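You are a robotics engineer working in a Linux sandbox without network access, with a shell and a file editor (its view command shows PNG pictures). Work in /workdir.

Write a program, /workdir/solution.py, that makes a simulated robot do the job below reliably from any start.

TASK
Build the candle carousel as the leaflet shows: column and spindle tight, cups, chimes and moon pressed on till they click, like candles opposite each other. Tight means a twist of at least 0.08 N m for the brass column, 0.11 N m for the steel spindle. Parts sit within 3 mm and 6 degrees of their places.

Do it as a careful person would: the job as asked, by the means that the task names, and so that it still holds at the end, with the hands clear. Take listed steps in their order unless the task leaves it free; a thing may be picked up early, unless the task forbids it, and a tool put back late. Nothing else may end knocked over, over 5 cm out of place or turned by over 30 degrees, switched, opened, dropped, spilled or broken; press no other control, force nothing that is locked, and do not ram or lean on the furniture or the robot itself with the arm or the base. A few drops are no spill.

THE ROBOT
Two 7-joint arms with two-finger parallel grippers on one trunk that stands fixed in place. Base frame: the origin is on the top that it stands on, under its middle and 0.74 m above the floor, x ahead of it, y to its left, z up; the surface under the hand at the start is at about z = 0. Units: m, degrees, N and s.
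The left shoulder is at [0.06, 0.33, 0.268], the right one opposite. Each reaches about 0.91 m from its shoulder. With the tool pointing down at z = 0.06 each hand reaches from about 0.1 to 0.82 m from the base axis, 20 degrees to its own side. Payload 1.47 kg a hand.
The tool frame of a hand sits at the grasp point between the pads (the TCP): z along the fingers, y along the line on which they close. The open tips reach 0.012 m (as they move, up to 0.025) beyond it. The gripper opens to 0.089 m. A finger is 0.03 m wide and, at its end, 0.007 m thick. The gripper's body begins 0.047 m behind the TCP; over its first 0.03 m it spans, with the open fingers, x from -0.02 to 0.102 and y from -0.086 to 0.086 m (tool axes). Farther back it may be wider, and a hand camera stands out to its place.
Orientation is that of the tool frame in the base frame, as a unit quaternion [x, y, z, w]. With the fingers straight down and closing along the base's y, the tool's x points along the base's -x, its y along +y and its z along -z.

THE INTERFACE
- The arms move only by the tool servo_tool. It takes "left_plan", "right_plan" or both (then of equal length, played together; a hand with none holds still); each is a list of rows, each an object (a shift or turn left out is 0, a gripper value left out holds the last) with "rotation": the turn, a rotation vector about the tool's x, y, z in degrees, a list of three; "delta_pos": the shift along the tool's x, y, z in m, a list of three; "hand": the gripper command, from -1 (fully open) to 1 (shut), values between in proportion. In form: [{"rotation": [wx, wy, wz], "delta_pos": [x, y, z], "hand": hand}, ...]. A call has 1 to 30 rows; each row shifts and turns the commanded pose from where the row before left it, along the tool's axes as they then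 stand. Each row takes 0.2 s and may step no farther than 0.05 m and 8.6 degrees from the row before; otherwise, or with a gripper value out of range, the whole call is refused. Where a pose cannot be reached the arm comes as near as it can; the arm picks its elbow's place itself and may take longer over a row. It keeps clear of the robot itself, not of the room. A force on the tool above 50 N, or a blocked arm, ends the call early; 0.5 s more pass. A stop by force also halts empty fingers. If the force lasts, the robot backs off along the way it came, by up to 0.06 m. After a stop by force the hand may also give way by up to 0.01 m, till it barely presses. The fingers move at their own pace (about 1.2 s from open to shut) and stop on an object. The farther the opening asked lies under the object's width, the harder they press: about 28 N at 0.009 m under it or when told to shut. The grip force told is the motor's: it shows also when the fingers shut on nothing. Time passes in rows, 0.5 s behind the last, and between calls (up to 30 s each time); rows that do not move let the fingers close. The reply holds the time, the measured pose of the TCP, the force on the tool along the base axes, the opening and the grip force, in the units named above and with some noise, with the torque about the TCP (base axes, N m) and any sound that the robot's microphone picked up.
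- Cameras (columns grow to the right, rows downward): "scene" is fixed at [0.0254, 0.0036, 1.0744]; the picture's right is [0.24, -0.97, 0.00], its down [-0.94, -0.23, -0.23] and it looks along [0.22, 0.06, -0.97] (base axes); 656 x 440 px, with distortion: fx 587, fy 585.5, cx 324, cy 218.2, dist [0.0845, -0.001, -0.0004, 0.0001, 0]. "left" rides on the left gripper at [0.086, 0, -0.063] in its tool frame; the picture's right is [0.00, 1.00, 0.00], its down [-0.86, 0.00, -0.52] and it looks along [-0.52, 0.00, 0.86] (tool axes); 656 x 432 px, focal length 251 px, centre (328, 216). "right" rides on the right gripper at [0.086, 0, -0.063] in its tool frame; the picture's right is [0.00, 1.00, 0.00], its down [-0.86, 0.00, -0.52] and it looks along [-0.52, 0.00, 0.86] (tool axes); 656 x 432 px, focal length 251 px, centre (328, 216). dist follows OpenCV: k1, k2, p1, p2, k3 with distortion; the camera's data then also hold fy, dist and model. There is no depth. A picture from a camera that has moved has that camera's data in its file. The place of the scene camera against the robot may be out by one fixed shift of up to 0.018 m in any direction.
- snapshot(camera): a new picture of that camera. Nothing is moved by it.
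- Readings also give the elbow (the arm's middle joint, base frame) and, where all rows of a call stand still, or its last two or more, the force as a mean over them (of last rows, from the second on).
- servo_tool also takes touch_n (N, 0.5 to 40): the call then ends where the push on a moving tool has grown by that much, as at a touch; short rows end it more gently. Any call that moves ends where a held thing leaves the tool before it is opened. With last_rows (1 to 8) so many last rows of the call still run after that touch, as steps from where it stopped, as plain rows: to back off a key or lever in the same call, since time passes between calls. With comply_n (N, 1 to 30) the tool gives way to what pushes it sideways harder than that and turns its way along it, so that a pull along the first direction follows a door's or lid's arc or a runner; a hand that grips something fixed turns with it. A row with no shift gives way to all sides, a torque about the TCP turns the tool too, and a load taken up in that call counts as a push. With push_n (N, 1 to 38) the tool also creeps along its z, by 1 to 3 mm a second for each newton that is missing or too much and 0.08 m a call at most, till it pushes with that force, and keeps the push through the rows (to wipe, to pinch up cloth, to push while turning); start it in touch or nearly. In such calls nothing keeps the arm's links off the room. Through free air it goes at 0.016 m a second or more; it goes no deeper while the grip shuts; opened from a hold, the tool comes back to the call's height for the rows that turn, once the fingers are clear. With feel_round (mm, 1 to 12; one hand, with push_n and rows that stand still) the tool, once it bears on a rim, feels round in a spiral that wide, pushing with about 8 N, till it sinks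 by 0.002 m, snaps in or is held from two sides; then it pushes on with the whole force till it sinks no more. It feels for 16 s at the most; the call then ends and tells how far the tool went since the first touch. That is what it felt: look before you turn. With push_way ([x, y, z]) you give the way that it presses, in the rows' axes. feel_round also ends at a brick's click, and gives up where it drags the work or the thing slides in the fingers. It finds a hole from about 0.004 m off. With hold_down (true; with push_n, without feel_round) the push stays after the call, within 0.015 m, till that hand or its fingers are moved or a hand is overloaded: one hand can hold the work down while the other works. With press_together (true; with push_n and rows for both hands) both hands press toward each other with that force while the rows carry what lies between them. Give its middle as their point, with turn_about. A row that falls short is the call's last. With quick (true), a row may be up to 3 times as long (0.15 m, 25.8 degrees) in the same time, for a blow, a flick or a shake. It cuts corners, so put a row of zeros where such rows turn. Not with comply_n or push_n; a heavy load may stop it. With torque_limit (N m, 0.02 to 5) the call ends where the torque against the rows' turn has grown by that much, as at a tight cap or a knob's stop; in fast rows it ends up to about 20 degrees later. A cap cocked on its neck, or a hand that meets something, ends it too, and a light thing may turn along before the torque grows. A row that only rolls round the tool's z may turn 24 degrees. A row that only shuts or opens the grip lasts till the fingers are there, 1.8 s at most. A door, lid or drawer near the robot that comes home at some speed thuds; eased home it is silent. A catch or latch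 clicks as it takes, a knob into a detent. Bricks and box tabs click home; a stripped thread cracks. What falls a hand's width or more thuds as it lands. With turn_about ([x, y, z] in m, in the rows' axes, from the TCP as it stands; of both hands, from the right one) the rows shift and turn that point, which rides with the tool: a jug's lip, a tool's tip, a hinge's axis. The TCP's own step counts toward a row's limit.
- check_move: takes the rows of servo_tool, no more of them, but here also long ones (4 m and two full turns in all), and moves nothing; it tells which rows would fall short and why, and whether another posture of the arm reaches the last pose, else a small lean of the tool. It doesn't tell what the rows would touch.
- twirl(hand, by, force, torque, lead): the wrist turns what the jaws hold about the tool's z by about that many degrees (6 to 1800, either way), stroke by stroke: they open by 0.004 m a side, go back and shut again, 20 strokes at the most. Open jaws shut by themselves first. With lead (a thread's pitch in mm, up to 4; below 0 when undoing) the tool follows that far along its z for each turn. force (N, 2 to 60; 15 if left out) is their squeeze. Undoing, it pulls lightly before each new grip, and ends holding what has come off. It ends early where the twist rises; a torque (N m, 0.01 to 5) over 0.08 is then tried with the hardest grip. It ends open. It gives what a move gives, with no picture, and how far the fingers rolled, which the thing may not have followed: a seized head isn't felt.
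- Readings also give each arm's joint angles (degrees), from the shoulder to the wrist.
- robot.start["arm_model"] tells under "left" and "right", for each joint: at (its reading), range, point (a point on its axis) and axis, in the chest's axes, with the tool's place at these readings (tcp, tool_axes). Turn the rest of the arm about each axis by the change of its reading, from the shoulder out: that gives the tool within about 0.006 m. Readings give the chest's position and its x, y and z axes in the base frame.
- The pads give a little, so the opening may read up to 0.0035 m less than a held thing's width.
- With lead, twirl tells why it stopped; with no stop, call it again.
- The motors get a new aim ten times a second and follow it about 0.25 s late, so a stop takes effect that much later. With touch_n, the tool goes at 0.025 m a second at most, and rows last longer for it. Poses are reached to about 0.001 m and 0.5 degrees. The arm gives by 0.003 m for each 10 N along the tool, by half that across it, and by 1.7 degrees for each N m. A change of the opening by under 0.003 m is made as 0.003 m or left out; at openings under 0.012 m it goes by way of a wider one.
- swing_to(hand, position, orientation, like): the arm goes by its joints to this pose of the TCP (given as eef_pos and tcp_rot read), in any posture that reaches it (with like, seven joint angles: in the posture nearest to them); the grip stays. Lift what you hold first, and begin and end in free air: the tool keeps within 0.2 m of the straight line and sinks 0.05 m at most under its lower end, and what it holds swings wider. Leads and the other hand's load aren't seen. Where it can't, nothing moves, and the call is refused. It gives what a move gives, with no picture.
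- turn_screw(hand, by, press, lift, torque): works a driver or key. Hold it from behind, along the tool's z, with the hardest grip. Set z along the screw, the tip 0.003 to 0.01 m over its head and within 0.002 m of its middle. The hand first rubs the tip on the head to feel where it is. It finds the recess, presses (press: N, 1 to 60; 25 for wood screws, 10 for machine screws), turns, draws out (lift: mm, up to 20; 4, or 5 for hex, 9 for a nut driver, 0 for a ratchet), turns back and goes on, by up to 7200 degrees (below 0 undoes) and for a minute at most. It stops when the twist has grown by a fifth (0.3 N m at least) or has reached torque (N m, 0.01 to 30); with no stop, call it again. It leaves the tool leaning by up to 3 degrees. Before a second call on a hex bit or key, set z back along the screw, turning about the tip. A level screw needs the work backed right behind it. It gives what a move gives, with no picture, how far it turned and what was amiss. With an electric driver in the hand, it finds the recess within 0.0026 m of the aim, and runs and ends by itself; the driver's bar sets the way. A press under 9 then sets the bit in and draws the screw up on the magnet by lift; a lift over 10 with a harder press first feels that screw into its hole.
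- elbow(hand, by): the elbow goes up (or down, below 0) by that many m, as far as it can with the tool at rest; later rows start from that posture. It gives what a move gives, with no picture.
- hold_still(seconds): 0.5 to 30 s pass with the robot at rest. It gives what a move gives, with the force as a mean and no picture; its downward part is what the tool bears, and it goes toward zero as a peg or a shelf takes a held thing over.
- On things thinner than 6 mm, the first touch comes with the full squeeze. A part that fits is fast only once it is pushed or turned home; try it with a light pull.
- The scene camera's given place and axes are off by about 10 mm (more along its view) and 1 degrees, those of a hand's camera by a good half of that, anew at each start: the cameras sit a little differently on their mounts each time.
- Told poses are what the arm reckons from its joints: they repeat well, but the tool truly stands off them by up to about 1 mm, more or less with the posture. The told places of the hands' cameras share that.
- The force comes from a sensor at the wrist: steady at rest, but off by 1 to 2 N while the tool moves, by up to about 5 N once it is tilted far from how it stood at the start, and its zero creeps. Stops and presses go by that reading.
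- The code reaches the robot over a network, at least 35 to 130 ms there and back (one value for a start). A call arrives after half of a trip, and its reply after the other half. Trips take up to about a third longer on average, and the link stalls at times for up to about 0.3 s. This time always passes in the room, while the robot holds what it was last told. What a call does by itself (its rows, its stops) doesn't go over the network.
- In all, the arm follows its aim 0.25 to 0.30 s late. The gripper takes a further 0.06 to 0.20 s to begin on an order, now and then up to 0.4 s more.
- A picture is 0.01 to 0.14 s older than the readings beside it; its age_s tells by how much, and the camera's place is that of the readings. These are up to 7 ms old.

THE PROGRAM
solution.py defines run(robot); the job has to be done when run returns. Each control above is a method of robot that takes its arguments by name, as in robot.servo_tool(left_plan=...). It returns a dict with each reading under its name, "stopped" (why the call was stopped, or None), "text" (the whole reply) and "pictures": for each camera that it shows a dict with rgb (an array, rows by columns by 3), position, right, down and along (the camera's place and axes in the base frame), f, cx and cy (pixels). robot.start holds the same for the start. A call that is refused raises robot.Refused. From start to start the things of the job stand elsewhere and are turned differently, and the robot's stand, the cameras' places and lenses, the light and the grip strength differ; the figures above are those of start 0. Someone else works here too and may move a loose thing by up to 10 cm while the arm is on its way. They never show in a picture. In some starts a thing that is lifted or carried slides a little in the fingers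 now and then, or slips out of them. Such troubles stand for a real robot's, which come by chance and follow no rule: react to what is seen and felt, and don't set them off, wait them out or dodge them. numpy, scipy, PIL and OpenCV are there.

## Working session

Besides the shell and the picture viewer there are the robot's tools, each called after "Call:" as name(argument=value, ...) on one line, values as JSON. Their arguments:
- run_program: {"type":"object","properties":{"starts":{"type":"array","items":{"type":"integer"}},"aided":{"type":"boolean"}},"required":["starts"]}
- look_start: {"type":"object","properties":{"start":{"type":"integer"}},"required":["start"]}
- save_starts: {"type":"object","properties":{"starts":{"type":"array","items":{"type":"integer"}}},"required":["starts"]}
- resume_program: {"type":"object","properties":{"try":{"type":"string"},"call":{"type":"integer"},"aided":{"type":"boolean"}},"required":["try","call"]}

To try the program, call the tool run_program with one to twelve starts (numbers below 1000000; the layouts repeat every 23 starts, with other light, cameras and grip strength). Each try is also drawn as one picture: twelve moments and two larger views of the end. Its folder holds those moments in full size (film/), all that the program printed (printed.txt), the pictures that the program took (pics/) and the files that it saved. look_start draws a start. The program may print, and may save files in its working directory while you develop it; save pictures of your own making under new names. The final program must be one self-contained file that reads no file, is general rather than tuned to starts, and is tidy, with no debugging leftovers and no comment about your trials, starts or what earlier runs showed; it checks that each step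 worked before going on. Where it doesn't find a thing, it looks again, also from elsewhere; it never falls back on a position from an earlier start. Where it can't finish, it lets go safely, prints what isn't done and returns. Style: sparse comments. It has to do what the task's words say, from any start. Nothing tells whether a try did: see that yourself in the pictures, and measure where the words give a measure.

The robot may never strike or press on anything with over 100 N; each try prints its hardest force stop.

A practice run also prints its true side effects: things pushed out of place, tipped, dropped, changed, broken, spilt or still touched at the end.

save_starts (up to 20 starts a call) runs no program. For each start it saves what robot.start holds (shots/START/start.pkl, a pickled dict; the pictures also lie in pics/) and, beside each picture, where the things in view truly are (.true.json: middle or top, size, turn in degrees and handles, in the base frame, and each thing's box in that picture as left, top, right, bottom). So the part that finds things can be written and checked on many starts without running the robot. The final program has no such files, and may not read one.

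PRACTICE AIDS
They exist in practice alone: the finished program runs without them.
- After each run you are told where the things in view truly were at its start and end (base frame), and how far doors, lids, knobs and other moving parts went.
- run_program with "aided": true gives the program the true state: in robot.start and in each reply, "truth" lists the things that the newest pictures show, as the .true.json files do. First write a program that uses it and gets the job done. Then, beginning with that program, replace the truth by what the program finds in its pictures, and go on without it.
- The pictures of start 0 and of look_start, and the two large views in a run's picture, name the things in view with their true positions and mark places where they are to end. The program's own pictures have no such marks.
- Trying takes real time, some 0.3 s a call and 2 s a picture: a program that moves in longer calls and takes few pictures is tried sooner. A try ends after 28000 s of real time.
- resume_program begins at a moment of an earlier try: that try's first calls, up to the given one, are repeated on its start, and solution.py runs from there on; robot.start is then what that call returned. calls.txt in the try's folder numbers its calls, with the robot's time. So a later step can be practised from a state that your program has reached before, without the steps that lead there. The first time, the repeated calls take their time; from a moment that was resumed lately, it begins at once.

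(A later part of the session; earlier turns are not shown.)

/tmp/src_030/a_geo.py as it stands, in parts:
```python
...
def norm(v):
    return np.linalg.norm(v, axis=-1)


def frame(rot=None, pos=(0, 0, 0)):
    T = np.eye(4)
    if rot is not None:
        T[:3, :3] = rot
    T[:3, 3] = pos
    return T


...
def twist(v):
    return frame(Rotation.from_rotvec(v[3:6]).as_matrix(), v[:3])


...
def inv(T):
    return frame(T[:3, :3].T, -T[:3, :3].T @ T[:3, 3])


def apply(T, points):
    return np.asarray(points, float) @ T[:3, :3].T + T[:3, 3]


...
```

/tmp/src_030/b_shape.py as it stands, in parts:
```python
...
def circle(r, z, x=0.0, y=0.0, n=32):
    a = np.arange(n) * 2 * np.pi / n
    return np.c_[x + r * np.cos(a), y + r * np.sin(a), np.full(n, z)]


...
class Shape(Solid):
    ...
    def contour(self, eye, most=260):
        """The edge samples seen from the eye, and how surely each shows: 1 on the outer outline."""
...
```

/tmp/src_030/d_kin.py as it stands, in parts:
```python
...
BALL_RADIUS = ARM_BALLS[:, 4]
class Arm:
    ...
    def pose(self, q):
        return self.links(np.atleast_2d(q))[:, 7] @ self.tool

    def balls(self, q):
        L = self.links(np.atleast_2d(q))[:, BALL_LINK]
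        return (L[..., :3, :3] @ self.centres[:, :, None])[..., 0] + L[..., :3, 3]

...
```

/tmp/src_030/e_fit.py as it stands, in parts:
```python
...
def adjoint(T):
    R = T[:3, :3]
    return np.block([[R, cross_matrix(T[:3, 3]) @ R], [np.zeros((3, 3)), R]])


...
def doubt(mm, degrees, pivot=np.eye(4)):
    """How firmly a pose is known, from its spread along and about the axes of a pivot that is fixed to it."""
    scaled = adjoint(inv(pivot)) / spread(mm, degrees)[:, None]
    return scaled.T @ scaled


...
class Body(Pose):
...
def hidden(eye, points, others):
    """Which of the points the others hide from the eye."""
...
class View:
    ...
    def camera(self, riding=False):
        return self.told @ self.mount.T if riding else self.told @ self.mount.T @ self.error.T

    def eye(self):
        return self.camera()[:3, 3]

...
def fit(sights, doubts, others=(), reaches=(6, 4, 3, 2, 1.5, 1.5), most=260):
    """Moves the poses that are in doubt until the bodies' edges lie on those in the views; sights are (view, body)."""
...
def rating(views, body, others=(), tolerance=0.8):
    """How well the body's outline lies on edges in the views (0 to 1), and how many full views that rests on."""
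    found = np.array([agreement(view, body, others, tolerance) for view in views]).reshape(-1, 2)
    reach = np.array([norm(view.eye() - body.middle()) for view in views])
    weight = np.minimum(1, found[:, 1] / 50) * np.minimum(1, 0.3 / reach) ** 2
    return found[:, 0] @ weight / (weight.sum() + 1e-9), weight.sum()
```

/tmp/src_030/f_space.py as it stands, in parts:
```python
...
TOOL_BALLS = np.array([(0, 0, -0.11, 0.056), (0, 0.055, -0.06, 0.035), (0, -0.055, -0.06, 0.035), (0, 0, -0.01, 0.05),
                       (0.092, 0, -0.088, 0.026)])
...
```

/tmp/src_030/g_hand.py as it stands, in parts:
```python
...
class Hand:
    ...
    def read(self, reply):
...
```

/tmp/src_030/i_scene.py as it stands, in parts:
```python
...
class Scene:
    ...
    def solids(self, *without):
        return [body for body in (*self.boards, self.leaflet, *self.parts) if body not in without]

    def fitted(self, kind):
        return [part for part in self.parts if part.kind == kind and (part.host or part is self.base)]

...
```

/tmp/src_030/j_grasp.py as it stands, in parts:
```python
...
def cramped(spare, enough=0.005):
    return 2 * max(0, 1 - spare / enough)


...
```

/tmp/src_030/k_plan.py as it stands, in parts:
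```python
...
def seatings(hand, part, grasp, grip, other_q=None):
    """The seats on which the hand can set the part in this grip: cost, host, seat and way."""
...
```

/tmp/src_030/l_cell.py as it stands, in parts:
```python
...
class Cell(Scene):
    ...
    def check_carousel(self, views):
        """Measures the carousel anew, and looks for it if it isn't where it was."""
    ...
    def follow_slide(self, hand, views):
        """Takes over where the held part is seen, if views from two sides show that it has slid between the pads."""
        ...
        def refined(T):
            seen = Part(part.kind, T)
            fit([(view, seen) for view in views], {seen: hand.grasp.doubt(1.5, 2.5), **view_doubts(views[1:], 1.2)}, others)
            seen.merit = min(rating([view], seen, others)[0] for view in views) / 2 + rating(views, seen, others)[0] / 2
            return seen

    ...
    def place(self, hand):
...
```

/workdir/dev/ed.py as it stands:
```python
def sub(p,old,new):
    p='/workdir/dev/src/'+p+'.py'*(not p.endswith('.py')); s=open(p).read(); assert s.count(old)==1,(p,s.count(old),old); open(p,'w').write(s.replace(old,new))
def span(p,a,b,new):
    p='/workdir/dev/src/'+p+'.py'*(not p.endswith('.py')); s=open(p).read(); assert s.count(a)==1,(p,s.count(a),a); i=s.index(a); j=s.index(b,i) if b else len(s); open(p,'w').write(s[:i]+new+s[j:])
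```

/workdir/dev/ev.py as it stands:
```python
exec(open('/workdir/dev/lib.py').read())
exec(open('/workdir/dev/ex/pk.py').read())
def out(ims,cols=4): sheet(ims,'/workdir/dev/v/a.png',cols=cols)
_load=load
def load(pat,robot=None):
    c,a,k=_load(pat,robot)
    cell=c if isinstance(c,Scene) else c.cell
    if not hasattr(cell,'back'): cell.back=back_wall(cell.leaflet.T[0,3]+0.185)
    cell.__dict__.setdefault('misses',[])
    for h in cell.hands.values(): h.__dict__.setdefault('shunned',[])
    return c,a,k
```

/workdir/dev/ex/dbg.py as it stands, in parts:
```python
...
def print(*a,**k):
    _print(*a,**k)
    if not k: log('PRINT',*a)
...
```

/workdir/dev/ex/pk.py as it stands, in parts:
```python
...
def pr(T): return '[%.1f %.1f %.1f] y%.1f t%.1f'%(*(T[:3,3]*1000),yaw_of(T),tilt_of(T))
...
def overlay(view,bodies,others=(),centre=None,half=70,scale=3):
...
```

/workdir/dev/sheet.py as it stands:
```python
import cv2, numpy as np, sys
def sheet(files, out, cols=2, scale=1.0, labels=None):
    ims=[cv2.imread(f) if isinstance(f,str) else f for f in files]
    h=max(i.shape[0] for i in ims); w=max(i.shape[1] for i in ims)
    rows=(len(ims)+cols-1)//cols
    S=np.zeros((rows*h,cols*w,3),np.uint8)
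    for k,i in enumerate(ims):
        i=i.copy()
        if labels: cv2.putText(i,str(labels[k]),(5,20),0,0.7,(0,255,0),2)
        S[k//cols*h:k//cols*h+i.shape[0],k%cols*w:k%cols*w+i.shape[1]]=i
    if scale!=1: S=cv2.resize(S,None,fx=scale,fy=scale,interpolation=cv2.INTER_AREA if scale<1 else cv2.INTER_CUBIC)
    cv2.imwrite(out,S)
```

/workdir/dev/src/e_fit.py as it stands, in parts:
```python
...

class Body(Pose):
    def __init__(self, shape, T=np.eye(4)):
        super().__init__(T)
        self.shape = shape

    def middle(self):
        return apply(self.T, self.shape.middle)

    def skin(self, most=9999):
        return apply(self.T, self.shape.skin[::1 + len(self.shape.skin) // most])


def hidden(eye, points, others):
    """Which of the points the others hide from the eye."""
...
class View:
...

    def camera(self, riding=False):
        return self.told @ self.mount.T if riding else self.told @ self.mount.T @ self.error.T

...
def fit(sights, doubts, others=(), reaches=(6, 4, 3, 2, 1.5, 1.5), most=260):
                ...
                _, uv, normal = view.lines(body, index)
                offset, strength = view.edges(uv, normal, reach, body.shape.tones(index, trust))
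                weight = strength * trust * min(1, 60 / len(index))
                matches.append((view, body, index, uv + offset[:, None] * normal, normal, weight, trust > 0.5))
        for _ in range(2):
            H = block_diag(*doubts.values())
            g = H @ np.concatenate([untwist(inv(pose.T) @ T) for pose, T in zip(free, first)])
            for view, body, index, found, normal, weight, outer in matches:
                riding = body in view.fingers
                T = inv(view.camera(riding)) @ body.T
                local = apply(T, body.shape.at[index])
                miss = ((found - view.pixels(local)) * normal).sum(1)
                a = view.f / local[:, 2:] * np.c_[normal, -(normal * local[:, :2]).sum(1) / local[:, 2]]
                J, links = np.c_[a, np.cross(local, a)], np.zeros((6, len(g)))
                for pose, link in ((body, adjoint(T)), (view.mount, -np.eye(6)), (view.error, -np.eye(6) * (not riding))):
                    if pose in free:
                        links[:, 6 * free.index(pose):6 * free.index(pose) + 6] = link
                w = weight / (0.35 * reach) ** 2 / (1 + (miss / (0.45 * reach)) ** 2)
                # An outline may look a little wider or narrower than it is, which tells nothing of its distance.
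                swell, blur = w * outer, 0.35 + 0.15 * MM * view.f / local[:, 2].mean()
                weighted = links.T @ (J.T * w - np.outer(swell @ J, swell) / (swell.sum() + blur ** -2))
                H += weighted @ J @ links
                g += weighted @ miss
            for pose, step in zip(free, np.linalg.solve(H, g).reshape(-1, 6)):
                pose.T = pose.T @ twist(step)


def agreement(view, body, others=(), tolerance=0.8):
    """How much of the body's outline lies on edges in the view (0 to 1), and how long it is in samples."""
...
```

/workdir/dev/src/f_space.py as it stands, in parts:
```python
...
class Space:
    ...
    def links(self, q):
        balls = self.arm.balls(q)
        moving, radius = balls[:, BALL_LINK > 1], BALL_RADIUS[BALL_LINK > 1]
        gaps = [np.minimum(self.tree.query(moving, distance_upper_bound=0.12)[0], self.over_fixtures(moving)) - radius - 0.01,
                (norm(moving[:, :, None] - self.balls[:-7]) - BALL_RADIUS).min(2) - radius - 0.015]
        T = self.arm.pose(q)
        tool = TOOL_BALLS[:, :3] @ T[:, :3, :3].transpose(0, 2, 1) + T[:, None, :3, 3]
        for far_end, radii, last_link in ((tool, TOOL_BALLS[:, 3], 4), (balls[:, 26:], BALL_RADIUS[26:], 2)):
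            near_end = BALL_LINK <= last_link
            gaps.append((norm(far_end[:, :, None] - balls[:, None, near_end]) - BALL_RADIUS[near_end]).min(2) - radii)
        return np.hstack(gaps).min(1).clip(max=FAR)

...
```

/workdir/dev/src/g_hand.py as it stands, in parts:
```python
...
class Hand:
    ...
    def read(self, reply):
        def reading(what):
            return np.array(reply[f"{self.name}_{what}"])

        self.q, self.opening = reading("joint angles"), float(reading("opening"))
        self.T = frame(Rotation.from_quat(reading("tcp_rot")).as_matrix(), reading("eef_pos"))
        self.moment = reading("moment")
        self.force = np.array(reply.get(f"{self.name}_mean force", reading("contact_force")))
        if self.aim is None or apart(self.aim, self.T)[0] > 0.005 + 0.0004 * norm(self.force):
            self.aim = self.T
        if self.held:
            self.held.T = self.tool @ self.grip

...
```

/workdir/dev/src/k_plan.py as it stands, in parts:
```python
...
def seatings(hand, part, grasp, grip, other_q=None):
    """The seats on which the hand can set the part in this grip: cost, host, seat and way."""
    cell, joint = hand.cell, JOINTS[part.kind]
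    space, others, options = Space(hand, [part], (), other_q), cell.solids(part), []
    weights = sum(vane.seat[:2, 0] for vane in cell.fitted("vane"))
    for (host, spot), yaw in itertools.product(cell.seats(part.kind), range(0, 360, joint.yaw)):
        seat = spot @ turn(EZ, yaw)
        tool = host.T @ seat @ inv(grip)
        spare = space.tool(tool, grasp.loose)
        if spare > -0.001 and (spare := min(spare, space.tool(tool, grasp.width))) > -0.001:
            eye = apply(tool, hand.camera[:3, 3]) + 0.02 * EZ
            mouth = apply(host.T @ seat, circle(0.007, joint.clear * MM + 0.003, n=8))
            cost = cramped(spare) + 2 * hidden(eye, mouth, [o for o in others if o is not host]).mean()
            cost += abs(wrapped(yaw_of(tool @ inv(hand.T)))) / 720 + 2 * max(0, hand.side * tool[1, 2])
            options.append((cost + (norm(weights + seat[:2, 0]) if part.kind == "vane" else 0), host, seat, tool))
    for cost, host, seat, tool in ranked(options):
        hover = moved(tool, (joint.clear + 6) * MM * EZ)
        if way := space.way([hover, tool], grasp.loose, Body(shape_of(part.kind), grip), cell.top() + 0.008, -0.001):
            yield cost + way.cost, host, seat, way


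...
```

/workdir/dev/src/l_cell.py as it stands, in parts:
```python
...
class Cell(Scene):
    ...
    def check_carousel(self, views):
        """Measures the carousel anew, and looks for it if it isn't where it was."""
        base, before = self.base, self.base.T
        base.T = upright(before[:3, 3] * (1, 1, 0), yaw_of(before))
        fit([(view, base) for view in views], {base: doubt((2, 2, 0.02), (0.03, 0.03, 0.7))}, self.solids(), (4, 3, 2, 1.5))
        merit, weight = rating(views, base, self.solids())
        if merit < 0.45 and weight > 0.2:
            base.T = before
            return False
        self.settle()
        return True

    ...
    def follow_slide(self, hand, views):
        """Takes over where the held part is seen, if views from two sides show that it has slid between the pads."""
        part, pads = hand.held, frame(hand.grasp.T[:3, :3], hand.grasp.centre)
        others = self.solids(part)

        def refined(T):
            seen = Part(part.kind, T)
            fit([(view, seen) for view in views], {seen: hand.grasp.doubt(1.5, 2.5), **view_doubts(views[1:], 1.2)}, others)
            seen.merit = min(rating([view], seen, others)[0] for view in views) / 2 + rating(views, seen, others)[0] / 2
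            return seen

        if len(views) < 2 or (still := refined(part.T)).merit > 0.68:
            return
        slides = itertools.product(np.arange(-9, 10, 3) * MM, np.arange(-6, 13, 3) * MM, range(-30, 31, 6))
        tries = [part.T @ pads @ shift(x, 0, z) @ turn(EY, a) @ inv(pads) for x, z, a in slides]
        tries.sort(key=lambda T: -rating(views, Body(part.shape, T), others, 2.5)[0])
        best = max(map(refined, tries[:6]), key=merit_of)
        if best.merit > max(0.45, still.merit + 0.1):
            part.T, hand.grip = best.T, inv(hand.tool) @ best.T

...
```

```bash
cd /workdir && cat dev/mock.py; cat dev/lib.py; cat dev/ex/pk.py dev/ex/dbg.py
```

```text
exec(open('/workdir/dev/lib.py').read())
class Refused(Exception): pass
class Bot:
    Refused=Refused
    def __init__(s,k):
        s.start=pickle.load(open('/workdir/shots/%d/start.pkl'%k,'rb')); s.t=0; s.n=0
        s.arm={h:Arm(s.start['arm_model'][h],shift(*s.start['chest position'])) for h in HANDS}
        s.q={h:np.array(s.start[h+'_joint angles'],float) for h in HANDS}; s.o={h:WIDE for h in HANDS}; s.aim={h:s.arm[h].pose(s.q[h])[0] for h in HANDS}; s.width=0
    def reply(s):
        r={'stopped':None,'text':''}; s.n+=1
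        for h in HANDS:
            T=s.arm[h].pose(s.q[h])[0]
            r.update({h+'_joint angles':s.q[h],h+'_opening':s.o[h],h+'_tcp_rot':Rotation.from_matrix(T[:3,:3]).as_quat(),h+'_eef_pos':T[:3,3],h+'_moment':np.zeros(3),h+'_contact_force':np.zeros(3)})
        return r
    def swing_to(s,hand,position,like,orientation):
        s.t+=0.8+np.abs(s.q[hand]-like).max()/45; s.q[hand]=np.array(like); s.aim[hand]=s.arm[hand].pose(s.q[hand])[0]; return s.reply()
    def snapshot(s,camera): s.t+=0.8; return s.reply()
    def servo_tool(s,left_plan=None,right_plan=None,**k):
        h='left' if left_plan else 'right'; s.t+=0.5
        for row in left_plan or right_plan:
            s.t+=0.2
            if 'hand' in row: s.o[h]=max((1-row['hand'])/2*WIDE,s.width if row['hand']==1 else 0); s.t+=1
            s.aim[h]=s.aim[h]@twist(np.r_[row.get('delta_pos',[0,0,0]),np.radians(row.get('rotation',[0,0,0]))])
            q,ok=s.arm[h].solve(s.aim[h],s.q[h][None]); s.q[h]=q[0]
            if not ok[0] or s.arm[h].room(q[0])<0: print('   !! unreachable',h,q[0])
        return s.reply()
class V:
    def __init__(s,h): s.e=apply(h.T,h.camera[:3,3]); s.error=Pose(); s.screens=[]
    def eye(s): return s.e
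    def likeness(s,*a): return 0.5
def _snap(h): h.cell.call('snapshot',camera=h.name); return V(h)
Hand.snap=_snap
fit=lambda *a,**k:None
rating=lambda *a,**k:(0.8,1)
_close=Hand.close_on
def close_on(h,part,g): h.cell.robot.width=g.width; _close(h,part,g)
Hand.close_on=close_on
VERB=len(sys.argv)>2
class M(Cell):
    def survey(s):
        parts,boards,leaf,wall=pickle.load(open('/workdir/dev/v/det%d.pkl'%s.k,'rb'))
        if VERB or 1:
            n=[len(list(s.scan(h,SURVEY,0.27))) for h in (s.hands['right'],s.hands['left'])]; s.out=['survey%s'%n]
        s.wall=side_wall(wall-0.012); s.leaflet=easel(leaf,213); s.back=back_wall(leaf[0,3]+0.185); s.clutter=[]
        s.boards=[Body(Solid([block((-145, 145), (-120, 120), (0, 18))], 12),T) for T in boards]
        s.parts=[Part(k,T) for k,T in parts]; s.base=s.parts[0]
        if s.k==13: s.parts=[p for p in s.parts if p.T[1,3]>-0.5]
        for kind in s.missing():
            if kind=='spindle': s.parts.append(Part(kind,moved(s.loose('column')[0].T,(0.065,0,0))))
            elif kind=='vane': s.parts.append(Part(kind,upright((0.018,-0.204,0.003),40)@turn(EX,90)))
            else: s.parts.append(Part(kind,upright((0.407,0.434,0.004) if s.k==16 else (0.465,0.216,0.004))))
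    def inspect(s,part):
        views=s.look_round(part.skin(24),0.12+part.shape.radius,2,[part])
        if len(views)<2: s.out.append('views%d'%len(views))
        return part,views
    def look(s,hand,*a,**k):
        v=super().look(hand,*a,**k)
        if v is None and s.base: s.out.append('nolook(%s)'%hand.name[0])
        return v
    def hand_over(s,g):
        super().hand_over(g); s.out.append('HO%s'%(g.other.held.T[:3,3]*100).round().astype(int))
        if VERB: print('   handover',g.other.held.T[:3,3],g.grasp.centre,g.other.grasp.family)
        return g.other
    def insert(s,hand,host,seat,offsets):
        hand.line(host.T@seat@inv(hand.grip)); sp=Space(hand,[hand.held]).tool(hand.T,hand.grasp.loose)
        s.out.append('%s/%s'%(hand.held.kind[:3],hand.name[0])+(str(hand.grasp.family[0]) if hand.held.kind in('vane','bar') else '')+('(%.1f)'%(sp*1000) if sp<0.001 else ''))
        if VERB: print(hand.held.kind,hand.name,hand.grasp.family,'q',hand.q.round(),'spare %.1f'%(sp*1000),'t %.0f cpu %.0f'%(s.robot.t,time.process_time()))
        return True
    def bites(s,hand,axis):
        hand.zero=np.array([0,0,5.]); return super().bites(hand,axis)
    def screw(s,hand,part,axis):
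        hand.roll(hand.free_roll(-1)); a=hand.free_roll(1); s.out.append('roll%.0f'%a); hand.roll(a)
    def drag(s,hand,part,tool,by,way):
        super().drag(hand,part,tool,by,way); part.T=moved(part.T,by); s.out.append('DRAG(%s %s tilt %.0f)'%(hand.name[0],(by*1000).round(),tilt_of(tool@inv(DOWN))))
    def set_down(s,hand):
        p=hand.held; super().set_down(hand); p.T=moved(p.T,-hovering(p.shape,p.T[None],s.floor)[0]*EZ); s.out.append('DOWN(%s tilt %.0f)'%((p.middle()*100).round(),tilt_of(p.T)))
for k in eval(sys.argv[1]):
    c=M(Bot(k)); c.k=k; t=time.process_time()
    try: c.build()
    except Trouble as e: print('GAVE UP',e)
    print(k,' '.join(c.out),'| t %.0f calls %d cpu %.0f'%(c.robot.t,c.robot.n,time.process_time()-t))
import glob,pickle,sys,time,json
for _f in sorted(glob.glob('/workdir/dev/src/*.py')): exec(compile(open(_f).read(),_f,'exec'))
sys.path.insert(0,'/workdir/dev')
from sheet import sheet
np.set_printoptions(precision=2,suppress=True,linewidth=200)
def draw(view,bodies,centre=None,half=60,scale=4,others=(),gamma=1.0,rot=True):
    c=view.project(apply(bodies[0].T,bodies[0].shape.middle)) if centre is None else np.array(centre,float)
    half=np.broadcast_to(half,2)
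    o=np.round(c-half); M=np.array([[scale,0,-o[0]*scale],[0,scale,-o[1]*scale]],float)
    im=cv2.warpAffine(view.rgb[:,:,::-1].copy(),M,(int(2*half[0]*scale),int(2*half[1]*scale)),flags=cv2.INTER_CUBIC)
    im=(255*np.clip(im/255,0,1)**gamma).astype(np.uint8)
    for b in bodies:
        idx,outer=view.contour(b,list(others)+list(bodies),500)
        if len(idx)==0: continue
        _,uv,n=view.lines(b,idx)
        for p,k in zip((uv-o)*scale,outer>0.5):
            if scale>2: cv2.circle(im,(int(p[0]*8),int(p[1]*8)),8,(255,0,0) if k else (0,160,0),-1,cv2.LINE_AA,3)
            elif 0<=p[0]<im.shape[1]-1 and 0<=p[1]<im.shape[0]-1: im[int(p[1]+.5),int(p[0]+.5)]=(255,0,0) if k else (0,200,0)
    return cv2.rotate(im,cv2.ROTATE_180) if rot else im
import pickle,io,os,time,traceback,glob
_G=globals(); _KEYS={}
def _keyed(name):
    f=_G[name]
    def g(*a,**k):
        r=f(*a,**k); _KEYS[id(r)]=(name,a,k); return r
    _G[name]=g
_keyed('shape_of'); _keyed('gripper_shape')
class _P(pickle.Pickler):
    def persistent_id(s,o):
        if isinstance(o,type) and _G.get(o.__name__) is o and o.__module__==Cell.__module__: return ('class',o.__name__)
        if id(o) in _KEYS and isinstance(o,Solid): return ('call',)+_KEYS[id(o)]
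        if type(o).__name__=='Rec': return ('robot',)
        if isinstance(o,np.ndarray) and o.ndim==3 and o.shape[0]>400 and id(o) in _FILES: return ('rgb',_FILES[id(o)])
_FILES={}
class _U(pickle.Unpickler):
    robot=None; cache={}
    def persistent_load(s,p):
        if p[0]=='class': return _G[p[1]]
        if p[0]=='call': return _G[p[1]](*p[2],**p[3])
        if p[0]=='robot': return s.robot
        if p[0]=='rgb':
            a=cv2.GaussianBlur(cv2.imread(p[1])[:,:,::-1].astype(np.float32),(0,0),0.6); _FILES[id(a)]=p[1]; return a
def dump(o,f):
    with open(f,'wb') as h: _P(h,4).dump(o)
def load(pat,robot=None):
    u=_U(open(sorted(glob.glob(pat if pat[0]=='/' else '/workdir/runs/'+pat))[0],'rb')); u.robot=robot; return u.load()
def pr(T): return '[%.1f %.1f %.1f] y%.1f t%.1f'%(*(T[:3,3]*1000),yaw_of(T),tilt_of(T))
def dv(A,B): return '[%.1f %.1f %.1f | %.1f %.1f %.1f]'%tuple(untwist(inv(A)@B)*np.r_[[1000]*3,[57.3]*3])
def overlay(view,bodies,others=(),centre=None,half=70,scale=3):
    c=view.project(bodies[0].middle()) if centre is None else np.array(centre,float)
    o=np.round(np.clip(c,0,view.size)-half); M=np.array([[scale,0,-o[0]*scale],[0,scale,-o[1]*scale]],float)
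    im=cv2.warpAffine(view.rgb[:,:,::-1].copy(),M,(int(2*half*scale),)*2,flags=cv2.INTER_CUBIC)
    im=(255*np.clip(im/255,0,1)**0.8).astype(np.uint8)
    for b in bodies:
        idx,outer=view.contour(b,list(others)+list(bodies),200)
        if len(idx)==0: continue
        _,uv,n=view.lines(b,idx)
        for p,k in zip((uv-o)*scale,outer>0.5): cv2.circle(im,(int(p[0]*8),int(p[1]*8)),7,(255,0,0) if k else (0,160,0),-1,cv2.LINE_AA,3)
    return cv2.rotate(im,cv2.ROTATE_180)
np.set_printoptions(precision=1,suppress=True,linewidth=200)
os.makedirs('raw',exist_ok=True); os.makedirs('ev',exist_ok=True)
_LOG=open('log.txt','w',buffering=1); _R=None
def log(*a): print('#%d t%.0f'%(_R.n,_R.t),*a,file=_LOG)
_print=print
def print(*a,**k):
    _print(*a,**k)
    if not k: log('PRINT',*a)
class Rec:
    def __init__(s,robot): s.r=robot; s.Refused=robot.Refused; s.start=robot.start; s.n=0; s.t=robot.start.get('time',0); s.last=robot.start; s.truth=robot.start.get('truth'); s.seen=set()
    def __getattr__(s,name):
        def f(**k):
            if time.time()-_T0>CAP: raise TimeoutError('cap')
            try: r=getattr(s.r,name)(**k)
            except s.r.Refused as e:
                log('REFUSED',name,k.get('hand'),str(e)[:70],np.round(k.get('like',0)),'from',np.round(s.last.get(k.get('hand','')+'_joint angles',0))); raise
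            s.n+=1; s.t=r.get('time',s.t)
            if name not in s.seen: s.seen.add(name); log('keys',name,list(r.keys()))
            if name=='snapshot':
                s.truth=r.get('truth'); s.file=os.path.abspath('raw/%04d.png'%s.n); cv2.imwrite(s.file,r['pictures'][k['camera']]['rgb'][:,:,::-1],[cv2.IMWRITE_PNG_COMPRESSION,1]); log('  . snap',k['camera'])
            else:
                s.last=r; h=k.get('hand') or ('left' if 'left_plan' in k else 'right')
                extra=[l for l in r['text'].split('\n') if l and not l.startswith(('left_','right_','time','chest')) and 'joints allow' not in l]
                e=' | '.join(extra).replace('the force on the tool changed by as much as was asked','TOUCH').replace("the commanded pose now lies on the row's line, as far along as the tool got",'').replace('the commanded pose is now the measured one','=')
                q=np.array(r[h+'_joint angles'])
                log('  .',name[:5],h[0],np.array(r[h+'_eef_pos'])*1000,'F',np.array(r.get(h+'_mean force',r[h+'_contact_force'])),'Mz %.2f'%r[h+'_moment'][2],'o %.1f'%(r[h+'_opening']*1000),
                    ('q %s off %.0f'%(q.round().astype(int),np.abs(q-k['like']).max()) if 'like' in k else ''),*(['!!',e[:300]] if e else []))
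            return r
        return f
NAMES={'bar':'bell bar','hub':'hub','base':'base'}
def true_of(part):
    ts=[t for t in (_R.truth or []) if (part.kind.split()[0] in t['name'])]
    if not ts: return ''
    t=min(ts,key=lambda t:norm(np.array(t['centre'])-part.middle())); return 'TRUE d%s y%s t%s'%((part.middle()-t['centre'])*1000,t['yaw'],t['tilt'])
_vi=View.__init__
def _init(s,p,m): _vi(s,p,m); _FILES[id(s.rgb)]=_R.file
View.__init__=_init
def traced(cls,name,after=None,keep=False):
    f=getattr(cls,name)
    def g(s,*a,**k):
        if keep: dump((s,a,k),'ev/%04d_%s.pkl'%(_R.n,name))
        brief=[getattr(x,'name',None) or getattr(x,'kind',None) or (x if isinstance(x,str) else '') for x in (s,*a)]
        log('>',name,*filter(None,brief)); c=time.process_time()
        try: r=f(s,*a,**k)
        except Trouble as e: log('< %s TROUBLE'%name,e); raise
        c=time.process_time()-c
        if after: log('<',name,after(r,s,*a,**k),'cpu %.1f'%c if c>1 else '')
        return r
    setattr(cls,name,g)
def _parts(s): return ''.join('\n      %s %s m%.2f %s'%(p.kind,pr(p.T),p.merit,true_of(p)) for p in s.parts)
traced(Cell,'survey',lambda r,s:'wall %.3f missing %s'%(s.wall.T[1,3],s.missing())+_parts(s))
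traced(Cell,'search',lambda r,s,*a:s.missing())
traced(Scene,'identify',lambda r,s,v:'%d views, missing %s'%(len(v),s.missing()),True)
traced(Scene,'locate_fixtures',lambda r,s,v:r,True)
traced(Cell,'inspect',lambda r,s,p:'%d views m%.2f'%(len(r[1]),p.merit)+(' -> %s m%.2f moved %s %s'%(pr(r[0].T),r[0].merit,dv(p.T,r[0].T),true_of(r[0])) if r[0] else ' GONE %s'%pr(p.T)))
traced(Cell,'fetch',lambda r,s,k:r and r.name,True)
traced(Cell,'pick',lambda r,s,h,p,v,g,*a:'grasp %s w%.1f fam %s lean %.0f'%(g.centre*1000,g.width*1000,g.family,tilt_of(h.T@inv(DOWN))),True)
for _n in ('hand_over','set_down','drag','bring','place','recheck','find_carousel','recover','screw','approach'): traced(Cell,_n,None,_n in('place','hand_over'))
traced(Cell,'check_carousel',lambda r,s,v:'%s %s %.2f/%.2f'%(r,pr(s.base.T),*rating(v,s.base,s.solids())),True)
traced(Cell,'measure',lambda r,s,h,v,host,e:'%.2f slid %s'%(r,dv(inv(h.grasp.T),h.grip))+(' host %s %.2f'%(pr(host.T),rating([*v,*e],host,s.solids())[0]) if host else ''),True)
traced(Cell,'follow_slide',lambda r,s,h,v:'%d views slid %s'%(len(v),dv(inv(h.grasp.T),h.grip)),True)
traced(Cell,'face',lambda r,s,p,v:'%s seat yaw %.1f %.2f'%(pr(p.T),yaw_of(p.seat),rating(v,p,s.solids())[0]),True)
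traced(Cell,'review',None,True); traced(Hand,'lift')
traced(Cell,'bites',lambda r,s,*a:r)
traced(Cell,'insert',lambda r,s,h,host,seat,o:'%s left %s'%(r,(h.tool[:3,3]-(host.T@seat@inv(h.grip))[:3,3])*1000),True)
traced(Cell,'sits',lambda r,s,p,v:'%s %s %.2f %s'%(r,pr(p.T),rating(v,p,s.solids())[0],true_of(p)),True)
_travel=Hand.travel
def _tr(s,way,*a):
    c=time.process_time(); r=_travel(s,way,*a)
    if not r or time.process_time()-c>3: log('travel',s.name,r,'cpu %.1f'%(time.process_time()-c))
    return r
Hand.travel=_tr
_run=run
RESUME=STOP=None; CAP=4000; _T0=time.time(); MOST=99
def run(robot):
    global _R
    _R=Rec(robot); t=time.time(); cells=[]; init=Cell.__init__
    def made(s,r):
        s.misses=[]
        if RESUME:
            c,a,k=load(RESUME,_R); s.__dict__.update(c.__dict__)
            for h in s.hands.values(): h.cell=s; h.aim=None
            s.call('hold_still',seconds=0.5); Cell.survey=lambda s:None
        else: init(s,r)
        if STOP:
            old=Cell.fetch; Cell.fetch=lambda s,kind:old(s,kind) if kind!=STOP else 1/0
        rec=Cell.recover; n=[0]
        def counted(s):
            n[0]+=1
            if n[0]>MOST: raise TimeoutError('troubles')
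            rec(s)
        Cell.recover=counted
        cells.append(s)
    Cell.__init__=made
    try: _run(_R)
    except Exception as e: print('ERR',repr(e),[(f.name,f.lineno) for f in traceback.extract_tb(e.__traceback__) if f.name not in 'fg'][-6:])
    print('end: unfitted',len(cells[0].unfitted()),'calls',_R.n,'t %.0f wall %.0f cpu %.0f'%(_R.t,time.time()-t,time.process_time()))
```

```bash
cd /workdir && cat > /tmp/e1.py <<'EOF'
exec(open('/workdir/dev/ed.py').read())
sub('g_hand','0.005 + 0.0004 * norm(self.force)','0.005 + 0.0008 * norm(self.force)')
sub('l_cell','''        if len(views) < 2 or (still := refined(part.T)).merit > 0.68:
            return
''','''        if sum(rating([view], part, others)[1] > 0.45 for view in views) < 2 or (still := refined(part.T)).merit > 0.68:
            return
''')
sub('k_plan','cost = cramped(spare) + 2 * hidden(eye, mouth','cost = cramped(spare) + 4 * hidden(eye, mouth')
sub('e_fit','''class Body(Pose):
    def __init__(self, shape, T=np.eye(4)):
        super().__init__(T)
        self.shape = shape

    def middle(self):
        return apply(self.T, self.shape.middle)

    def skin(self, most=9999):
        return apply(self.T, self.shape.skin[::1 + len(self.shape.skin) // most])
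''','''class Body(Pose):
    """In a fit, a body may ride on another, its carrier, at a seat in that one's frame."""

    def __init__(self, shape, T=np.eye(4), carrier=None):
        super().__init__(T)
        self.shape, self.carrier, self.seat = shape, carrier, carrier and inv(carrier.T) @ T

    def middle(self):
        return apply(self.T, self.shape.middle)

    def skin(self, most=9999):
        return apply(self.T, self.shape.skin[::1 + len(self.shape.skin) // most])
''')
sub('e_fit','''                riding = body in view.fingers
                T = inv(view.camera(riding)) @ body.T
                local = apply(T, body.shape.at[index])
''','''                finger, mover = body in view.fingers, body.carrier or body
                back = inv(view.camera(finger))
                local = apply(back @ body.T, body.shape.at[index])
''')
sub('e_fit','''                for pose, link in ((body, adjoint(T)), (view.mount, -np.eye(6)), (view.error, -np.eye(6) * (not riding))):''',
'''                for pose, link in ((mover, adjoint(back @ mover.T)), (view.mount, -np.eye(6)), (view.error, -np.eye(6) * (not finger))):''')
sub('e_fit','''                pose.T = pose.T @ twist(step)
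''','''                pose.T = pose.T @ twist(step)
            for body in bodies:
                body.T = body.carrier.T @ body.seat if body.carrier else body.T
''')
sub('e_fit','''    def camera(self, riding=False):
        return self.told @ self.mount.T if riding else''','''    def camera(self, for_fingers=False):
        return self.told @ self.mount.T if for_fingers else''')
sub('l_cell','''        fit([(view, base) for view in views], {base: doubt((2, 2, 0.02), (0.03, 0.03, 0.7))}, self.solids(), (4, 3, 2, 1.5))
''','''        cups = [Body(cup.shape, base.T @ cup.seat, base) for cup in self.fitted("cup")]
        fit([(view, body) for view in views for body in (base, *cups)], {base: doubt((2, 2, 0.02), (0.03, 0.03, 1))},
            self.solids(*self.fitted("cup")), (4, 3, 2, 1.5))
''')
sub('f_space','''        for far_end, radii, last_link in ((tool, TOOL_BALLS[:, 3], 4), (balls[:, 26:], BALL_RADIUS[26:], 2)):''',
'''        for far_end, radii, last_link in ((tool, TOOL_BALLS[:, 3], 4), (tool, TOOL_BALLS[:, 3] + 0.016, 1),
                                          (balls[:, 26:], BALL_RADIUS[26:], 2)):''')
EOF
python3 /tmp/e1.py; sed -i "s/    cell.__dict__.setdefault('misses',\[\])/    cell.__dict__.setdefault('misses',[]); Body.carrier=None/" dev/ev.py
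cat > /tmp/t.py <<'EOF'
exec(open('/workdir/dev/ev.py').read())
import re
for f in sorted(glob.glob('/workdir/runs/030_start21/ev/*check_carousel.pkl'))+sorted(glob.glob('/workdir/runs/030_start3/ev/*check_carousel.pkl'))[8:]:
    c,a,k=load(f); b=c.base.T; r=c.check_carousel(*a)
    print(f[-45:-19],len(c.fitted('cup')),len(a[0]),r,pr(b),'->',pr(c.base.T))
for f in sorted(glob.glob('/workdir/runs/030_start*/ev/*follow_slide.pkl')):
    c,a,k=load(f); h,v=a; w=[rating([x],h.held,c.solids(h.held))[1] for x in v]
    if min(w)<0.6 or len(w)<2: print(f[-36:-17],h.held.kind,np.round(w,2))
EOF
python3 /tmp/t.py; grep -h "TRUE" runs/030_start21/log.txt | grep " base " | head -3
```

```text
r/runs/030_start21/ev/0108 0 1 True [356.8 57.1 -0.2] y-4.6 t0.0 -> [357.1 56.9 0.0] y-4.7 t0.0
r/runs/030_start21/ev/0191 0 1 True [356.8 57.0 -0.1] y-4.8 t0.1 -> [356.3 58.3 0.0] y-4.8 t0.0
r/runs/030_start21/ev/0225 0 1 True [356.3 58.3 0.0] y-4.8 t0.0 -> [356.7 57.3 -0.0] y-4.9 t0.0
r/runs/030_start21/ev/0327 0 1 True [356.7 57.3 -0.0] y-4.9 t0.0 -> [356.1 58.5 0.0] y-4.9 t0.0
r/runs/030_start21/ev/0383 0 1 True [356.1 58.5 0.0] y-4.9 t0.0 -> [355.6 58.1 0.0] y-5.0 t0.0
r/runs/030_start21/ev/0443 0 1 True [355.6 58.1 0.0] y-5.0 t0.0 -> [356.8 57.1 -0.0] y-5.1 t0.0
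r/runs/030_start21/ev/0491 1 1 True [356.5 57.4 -0.7] y-5.0 t0.1 -> [356.2 57.6 -0.0] y-5.1 t0.0
r/runs/030_start21/ev/0538 2 1 True [356.3 57.5 -0.3] y-5.2 t0.2 -> [356.4 57.0 -0.0] y-5.2 t0.0
r/runs/030_start21/ev/0587 3 1 True [356.5 57.3 -0.9] y-5.1 t0.1 -> [356.8 57.7 -0.0] y-5.3 t0.0
r/runs/030_start21/ev/0596 3 1 True [356.5 57.3 -0.6] y-5.1 t0.0 -> [356.8 57.2 -0.0] y-5.1 t0.0
r/runs/030_start21/ev/0683 3 1 True [356.7 57.5 -0.1] y-5.1 t0.0 -> [353.9 59.0 -0.0] y-2.2 t0.0
r/runs/030_start21/ev/0817 3 1 True [353.6 58.2 -0.7] y-4.7 t0.1 -> [354.1 58.2 -0.0] y-2.3 t0.0
r/runs/030_start21/ev/0878 3 1 True [353.9 58.6 -0.2] y-4.6 t0.0 -> [353.7 58.7 -0.0] y-2.5 t0.0
r/runs/030_start21/ev/0954 4 1 True [353.9 58.5 -0.6] y-4.4 t0.0 -> [354.0 58.2 -0.0] y-2.2 t0.0
r/runs/030_start21/ev/0987 4 1 True [354.0 58.2 0.0] y-4.4 t0.0 -> [354.1 58.8 -0.0] y-2.2 t0.0
r/runs/030_start21/ev/1020 4 1 True [354.1 58.8 -0.0] y-4.4 t0.0 -> [354.1 58.4 -0.0] y-2.3 t0.0
r/runs/030_start21/ev/1058 4 1 True [353.8 58.4 -0.0] y-4.4 t0.0 -> [353.8 58.8 -0.0] y-2.2 t0.0
r/runs/030_start21/ev/1092 4 1 True [353.8 58.7 0.0] y-4.4 t0.0 -> [353.2 59.6 -0.0] y-2.3 t0.0
r/runs/030_start21/ev/1144 4 1 True [353.0 59.7 0.0] y-4.4 t0.0 -> [353.2 58.4 -0.0] y-2.2 t0.0
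r/runs/030_start21/ev/1200 4 1 True [353.4 58.5 0.0] y-4.4 t0.0 -> [353.4 58.1 -0.0] y-2.3 t0.0
r/runs/030_start21/ev/1232 4 1 True [353.4 58.3 0.0] y-4.3 t0.0 -> [353.2 59.1 -0.0] y-2.5 t0.0
r/runs/030_start21/ev/1285 4 1 True [353.1 59.2 0.0] y-4.3 t0.0 -> [353.0 59.9 -0.0] y-3.2 t0.0
r/runs/030_start21/ev/1317 4 1 True [353.6 59.6 0.0] y-4.3 t0.0 -> [352.0 57.6 -0.0] y-3.9 t0.0
r/runs/030_start21/ev/1365 4 1 True [353.6 59.6 0.0] y-4.3 t0.0 -> [353.8 58.4 -0.0] y-2.2 t0.0
r/runs/030_start21/ev/1396 4 3 True [353.8 58.4 0.0] y-4.4 t0.0 -> [353.9 58.6 0.0] y-2.2 t0.0
ir/runs/030_start3/ev/0540 3 1 True [333.1 34.9 -1.0] y9.6 t0.1 -> [332.8 35.3 -0.0] y9.7 t0.0
ir/runs/030_start3/ev/0587 4 1 True [333.0 34.8 -0.6] y9.6 t0.1 -> [332.7 34.5 -0.0] y9.8 t0.0
ir/runs/030_start3/ev/0623 4 1 True [332.8 34.5 0.0] y9.6 t0.0 -> [333.3 35.5 -0.0] y9.8 t0.0
ir/runs/030_start3/ev/0660 4 1 True [333.2 35.5 -0.0] y9.6 t0.0 -> [332.7 35.6 -0.0] y9.5 t0.0
ir/runs/030_start3/ev/0691 4 1 True [332.8 35.6 -0.0] y9.6 t0.0 -> [332.9 34.3 -0.0] y9.7 t0.0
ir/runs/030_start3/ev/0725 4 1 True [332.8 34.2 -0.0] y9.6 t0.0 -> [333.4 35.5 -0.0] y9.7 t0.0
ir/runs/030_start3/ev/0755 4 1 True [333.3 35.6 0.0] y9.6 t0.0 -> [333.5 35.1 -0.0] y9.5 t0.0
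ir/runs/030_start3/ev/0785 4 1 True [333.6 35.1 0.0] y9.7 t0.0 -> [333.5 35.2 -0.0] y9.7 t0.0
ir/runs/030_start3/ev/0814 4 1 True [333.5 35.2 0.0] y9.7 t0.0 -> [333.6 35.7 -0.0] y9.7 t0.0
ir/runs/030_start3/ev/0901 4 1 True [333.3 35.7 0.0] y9.8 t0.0 -> [333.2 34.6 0.0] y9.9 t0.0
ir/runs/030_start3/ev/0910 4 1 True [333.3 34.5 0.0] y9.8 t0.0 -> [332.8 34.4 0.0] y9.2 t0.0
ir/runs/030_start3/ev/0919 4 1 True [333.3 34.4 0.0] y9.8 t0.0 -> [333.3 34.7 0.0] y9.6 t0.0
ir/runs/030_start3/ev/0928 4 1 True [333.6 34.4 0.0] y9.8 t0.0 -> [333.2 34.6 0.0] y9.9 t0.0
ir/runs/030_start3/ev/0955 4 3 True [333.2 34.5 0.0] y9.8 t0.0 -> [333.4 35.2 -0.0] y9.6 t0.0
ir/runs/030_start3/ev/1056 4 1 True [333.4 35.2 -0.0] y9.8 t0.0 -> [334.1 34.4 -0.0] y9.7 t0.0
ir/runs/030_start3/ev/1065 4 1 True [334.0 34.4 0.0] y9.7 t0.0 -> [333.6 35.6 -0.0] y9.6 t0.0
ir/runs/030_start3/ev/1079 4 1 True [333.7 35.6 0.0] y9.7 t0.0 -> [333.8 34.6 -0.0] y9.6 t0.0
ir/runs/030_start3/ev/1126 4 1 True [333.8 34.7 0.0] y9.7 t0.0 -> [332.7 35.1 -0.0] y9.7 t0.0
ir/runs/030_start3/ev/1151 4 3 True [332.7 35.1 -0.0] y9.7 t0.0 -> [332.9 34.9 0.0] y9.7 t0.0
030_start20/ev/1663 vane [0.48 1.  ]
030_start21/ev/0603 cup [0.   0.66]
030_start21/ev/0824 cup [0.  0.7]
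      base [356.8 57.1 -0.2] y-4.6 t0.0 m0.00 TRUE d[-0.2  0.1  0.4] y175.0 t0
```

```bash
cd /workdir && ls runs/030_start21/ev | grep -E "place|fetch" | tr '\n' ' '; cat > /tmp/t.py <<'EOF'
exec(open('/workdir/dev/ev.py').read())
for f in sorted(glob.glob('/workdir/runs/030_start21/ev/*place.pkl')):
    c,a,k=load(f); h=a[0]; part=h.held
    if part.kind not in('cup',): continue
    print(f[-14:],h.name,h.grasp.family)
    for cost,host,seat,way in itertools.islice(seatings(h,part,h.grasp,h.grip),5):
        tool=way.poses[1]; eye=apply(tool,h.camera[:3,3]); others=[o for o in c.solids(part) if o is not host]
        pts=apply(tool@h.grip,circle(0.016,0.012,n=12)); mouth=apply(host.T@seat,circle(0.007,0.0125,n=8))
        print('   %.2f way %.2f'%(cost,way.cost),pr(seat),'hid part %.2f mouth %.2f'%(hidden(eye,pts,others).mean(),hidden(eye,mouth,others).mean()))
EOF
python3 /tmp/t.py
```

```text
0088_fetch.pkl 0106_place.pkl 0166_fetch.pkl 0184_place.pkl 0206_fetch.pkl 0223_place.pkl 0304_fetch.pkl 0325_place.pkl 0365_fetch.pkl 0381_place.pkl 0416_fetch.pkl 0438_place.pkl 0473_fetch.pkl 0489_place.pkl 0519_fetch.pkl 0535_place.pkl 0569_fetch.pkl 0585_place.pkl 0664_fetch.pkl 0681_place.pkl 0860_fetch.pkl 0876_place.pkl 0926_fetch.pkl 0948_place.pkl 0969_fetch.pkl 0985_place.pkl 1002_fetch.pkl 1018_place.pkl 1039_fetch.pkl 1056_place.pkl 1075_fetch.pkl 1089_place.pkl 1105_fetch.pkl 1138_place.pkl 1157_fetch.pkl 1191_place.pkl 1213_fetch.pkl 1228_place.pkl 1269_fetch.pkl 1282_place.pkl 1298_fetch.pkl 1313_place.pkl 1330_fetch.pkl 1359_place.pkl 0438_place.pkl left (0, -1)
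   2.52 way 1.77 [-41.0 41.0 14.0] y75.0 t0.0 hid part 0.00 mouth 0.00
   2.11 way 1.29 [41.0 -41.0 14.0] y-105.0 t0.0 hid part 0.00 mouth 0.00
   3.06 way 1.70 [41.0 41.0 14.0] y75.0 t0.0 hid part 0.00 mouth 0.00
   2.86 way 1.42 [-41.0 -41.0 14.0] y-105.0 t0.0 hid part 0.00 mouth 0.00
0489_place.pkl left (0, -1)
   2.01 way 1.18 [-41.0 41.0 14.0] y60.0 t0.0 hid part 0.00 mouth 0.00
   2.25 way 0.85 [-41.0 -41.0 14.0] y-120.0 t0.0 hid part 0.00 mouth 0.00
   2.60 way 1.15 [41.0 41.0 14.0] y60.0 t0.0 hid part 0.00 mouth 0.00
0535_place.pkl left (0, -1)
   2.19 way 0.80 [-41.0 -41.0 14.0] y-30.0 t0.0 hid part 0.00 mouth 0.00
   2.66 way 1.24 [41.0 41.0 14.0] y150.0 t0.0 hid part 0.00 mouth 0.00
0585_place.pkl left (0, -1)
   2.61 way 1.26 [41.0 41.0 14.0] y-150.0 t0.0 hid part 0.00 mouth 0.00
0681_place.pkl left (0, -1)
   2.84 way 1.54 [41.0 41.0 14.0] y-135.0 t0.0 hid part 0.00 mouth 0.00
0876_place.pkl left (0, -1)
   2.60 way 1.41 [41.0 41.0 14.0] y-120.0 t0.0 hid part 0.00 mouth 0.00
```

```bash
cd /workdir && grep -v '  \. ' runs/030_start21/log.txt | awk '{n=substr($1,2)+0; if(n>=585 && n<=625) print}' | cut -c1-200; cat > /tmp/t.py <<'EOF'
exec(open('/workdir/dev/ev.py').read())
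ims=[]
for n in ('0592','0603'):
    c,a,k=load('030_start21/ev/%s_follow_slide.pkl'%n); h,v=a; part=h.held; o=c.solids(part)
    print([np.round(rating([x],part,o),2) for x in v],[len(x.contour(part,o)[0]) for x in v])
    ims+=[overlay(x,[part],o,half=70,scale=3) for x in v]
out(ims,4)
EOF
python3 /tmp/t.py
```

```text
#585 t960 < pick grasp [ 0.  0. 21.] w19.2 fam (0, -1) lean 1 
#585 t960 < fetch left 
#585 t960 > place left
#585 t960 > bring left
#587 t963 > check_carousel
#587 t963 < check_carousel True [356.8 57.7 -0.0] y-5.1 t0.0 0.96/0.89 
#592 t969 > follow_slide left
#592 t969 < follow_slide 2 views slid [1.8 3.5 0.1 | 10.1 -5.3 0.1] cpu 3.1
#592 t969 > measure left base
#592 t969 < measure 0.69 slid [1.4 3.0 0.6 | 10.2 -5.1 0.1] host [356.5 57.3 -0.6] y-5.1 t0.0 0.81 
#592 t969 > bring left
#596 t981 > check_carousel
#596 t981 < check_carousel True [356.7 57.2 0.0] y-5.0 t0.0 0.96/0.96 
#603 t993 > follow_slide left
#603 t993 < follow_slide 2 views slid [1.4 3.0 0.6 | 10.2 -5.1 0.1] cpu 2.6
#603 t993 > measure left base
#603 t993 < measure 0.59 slid [0.6 1.1 0.5 | 8.5 -4.7 0.1] host [356.7 57.5 -0.1] y-5.1 t0.0 0.82 
#603 t993 > insert left base
[array([0.67, 1.  ]), array([0.39, 1.  ])] [136, 144]
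[array([0., 0.]), array([0.36, 0.66])] [0, 44]
```

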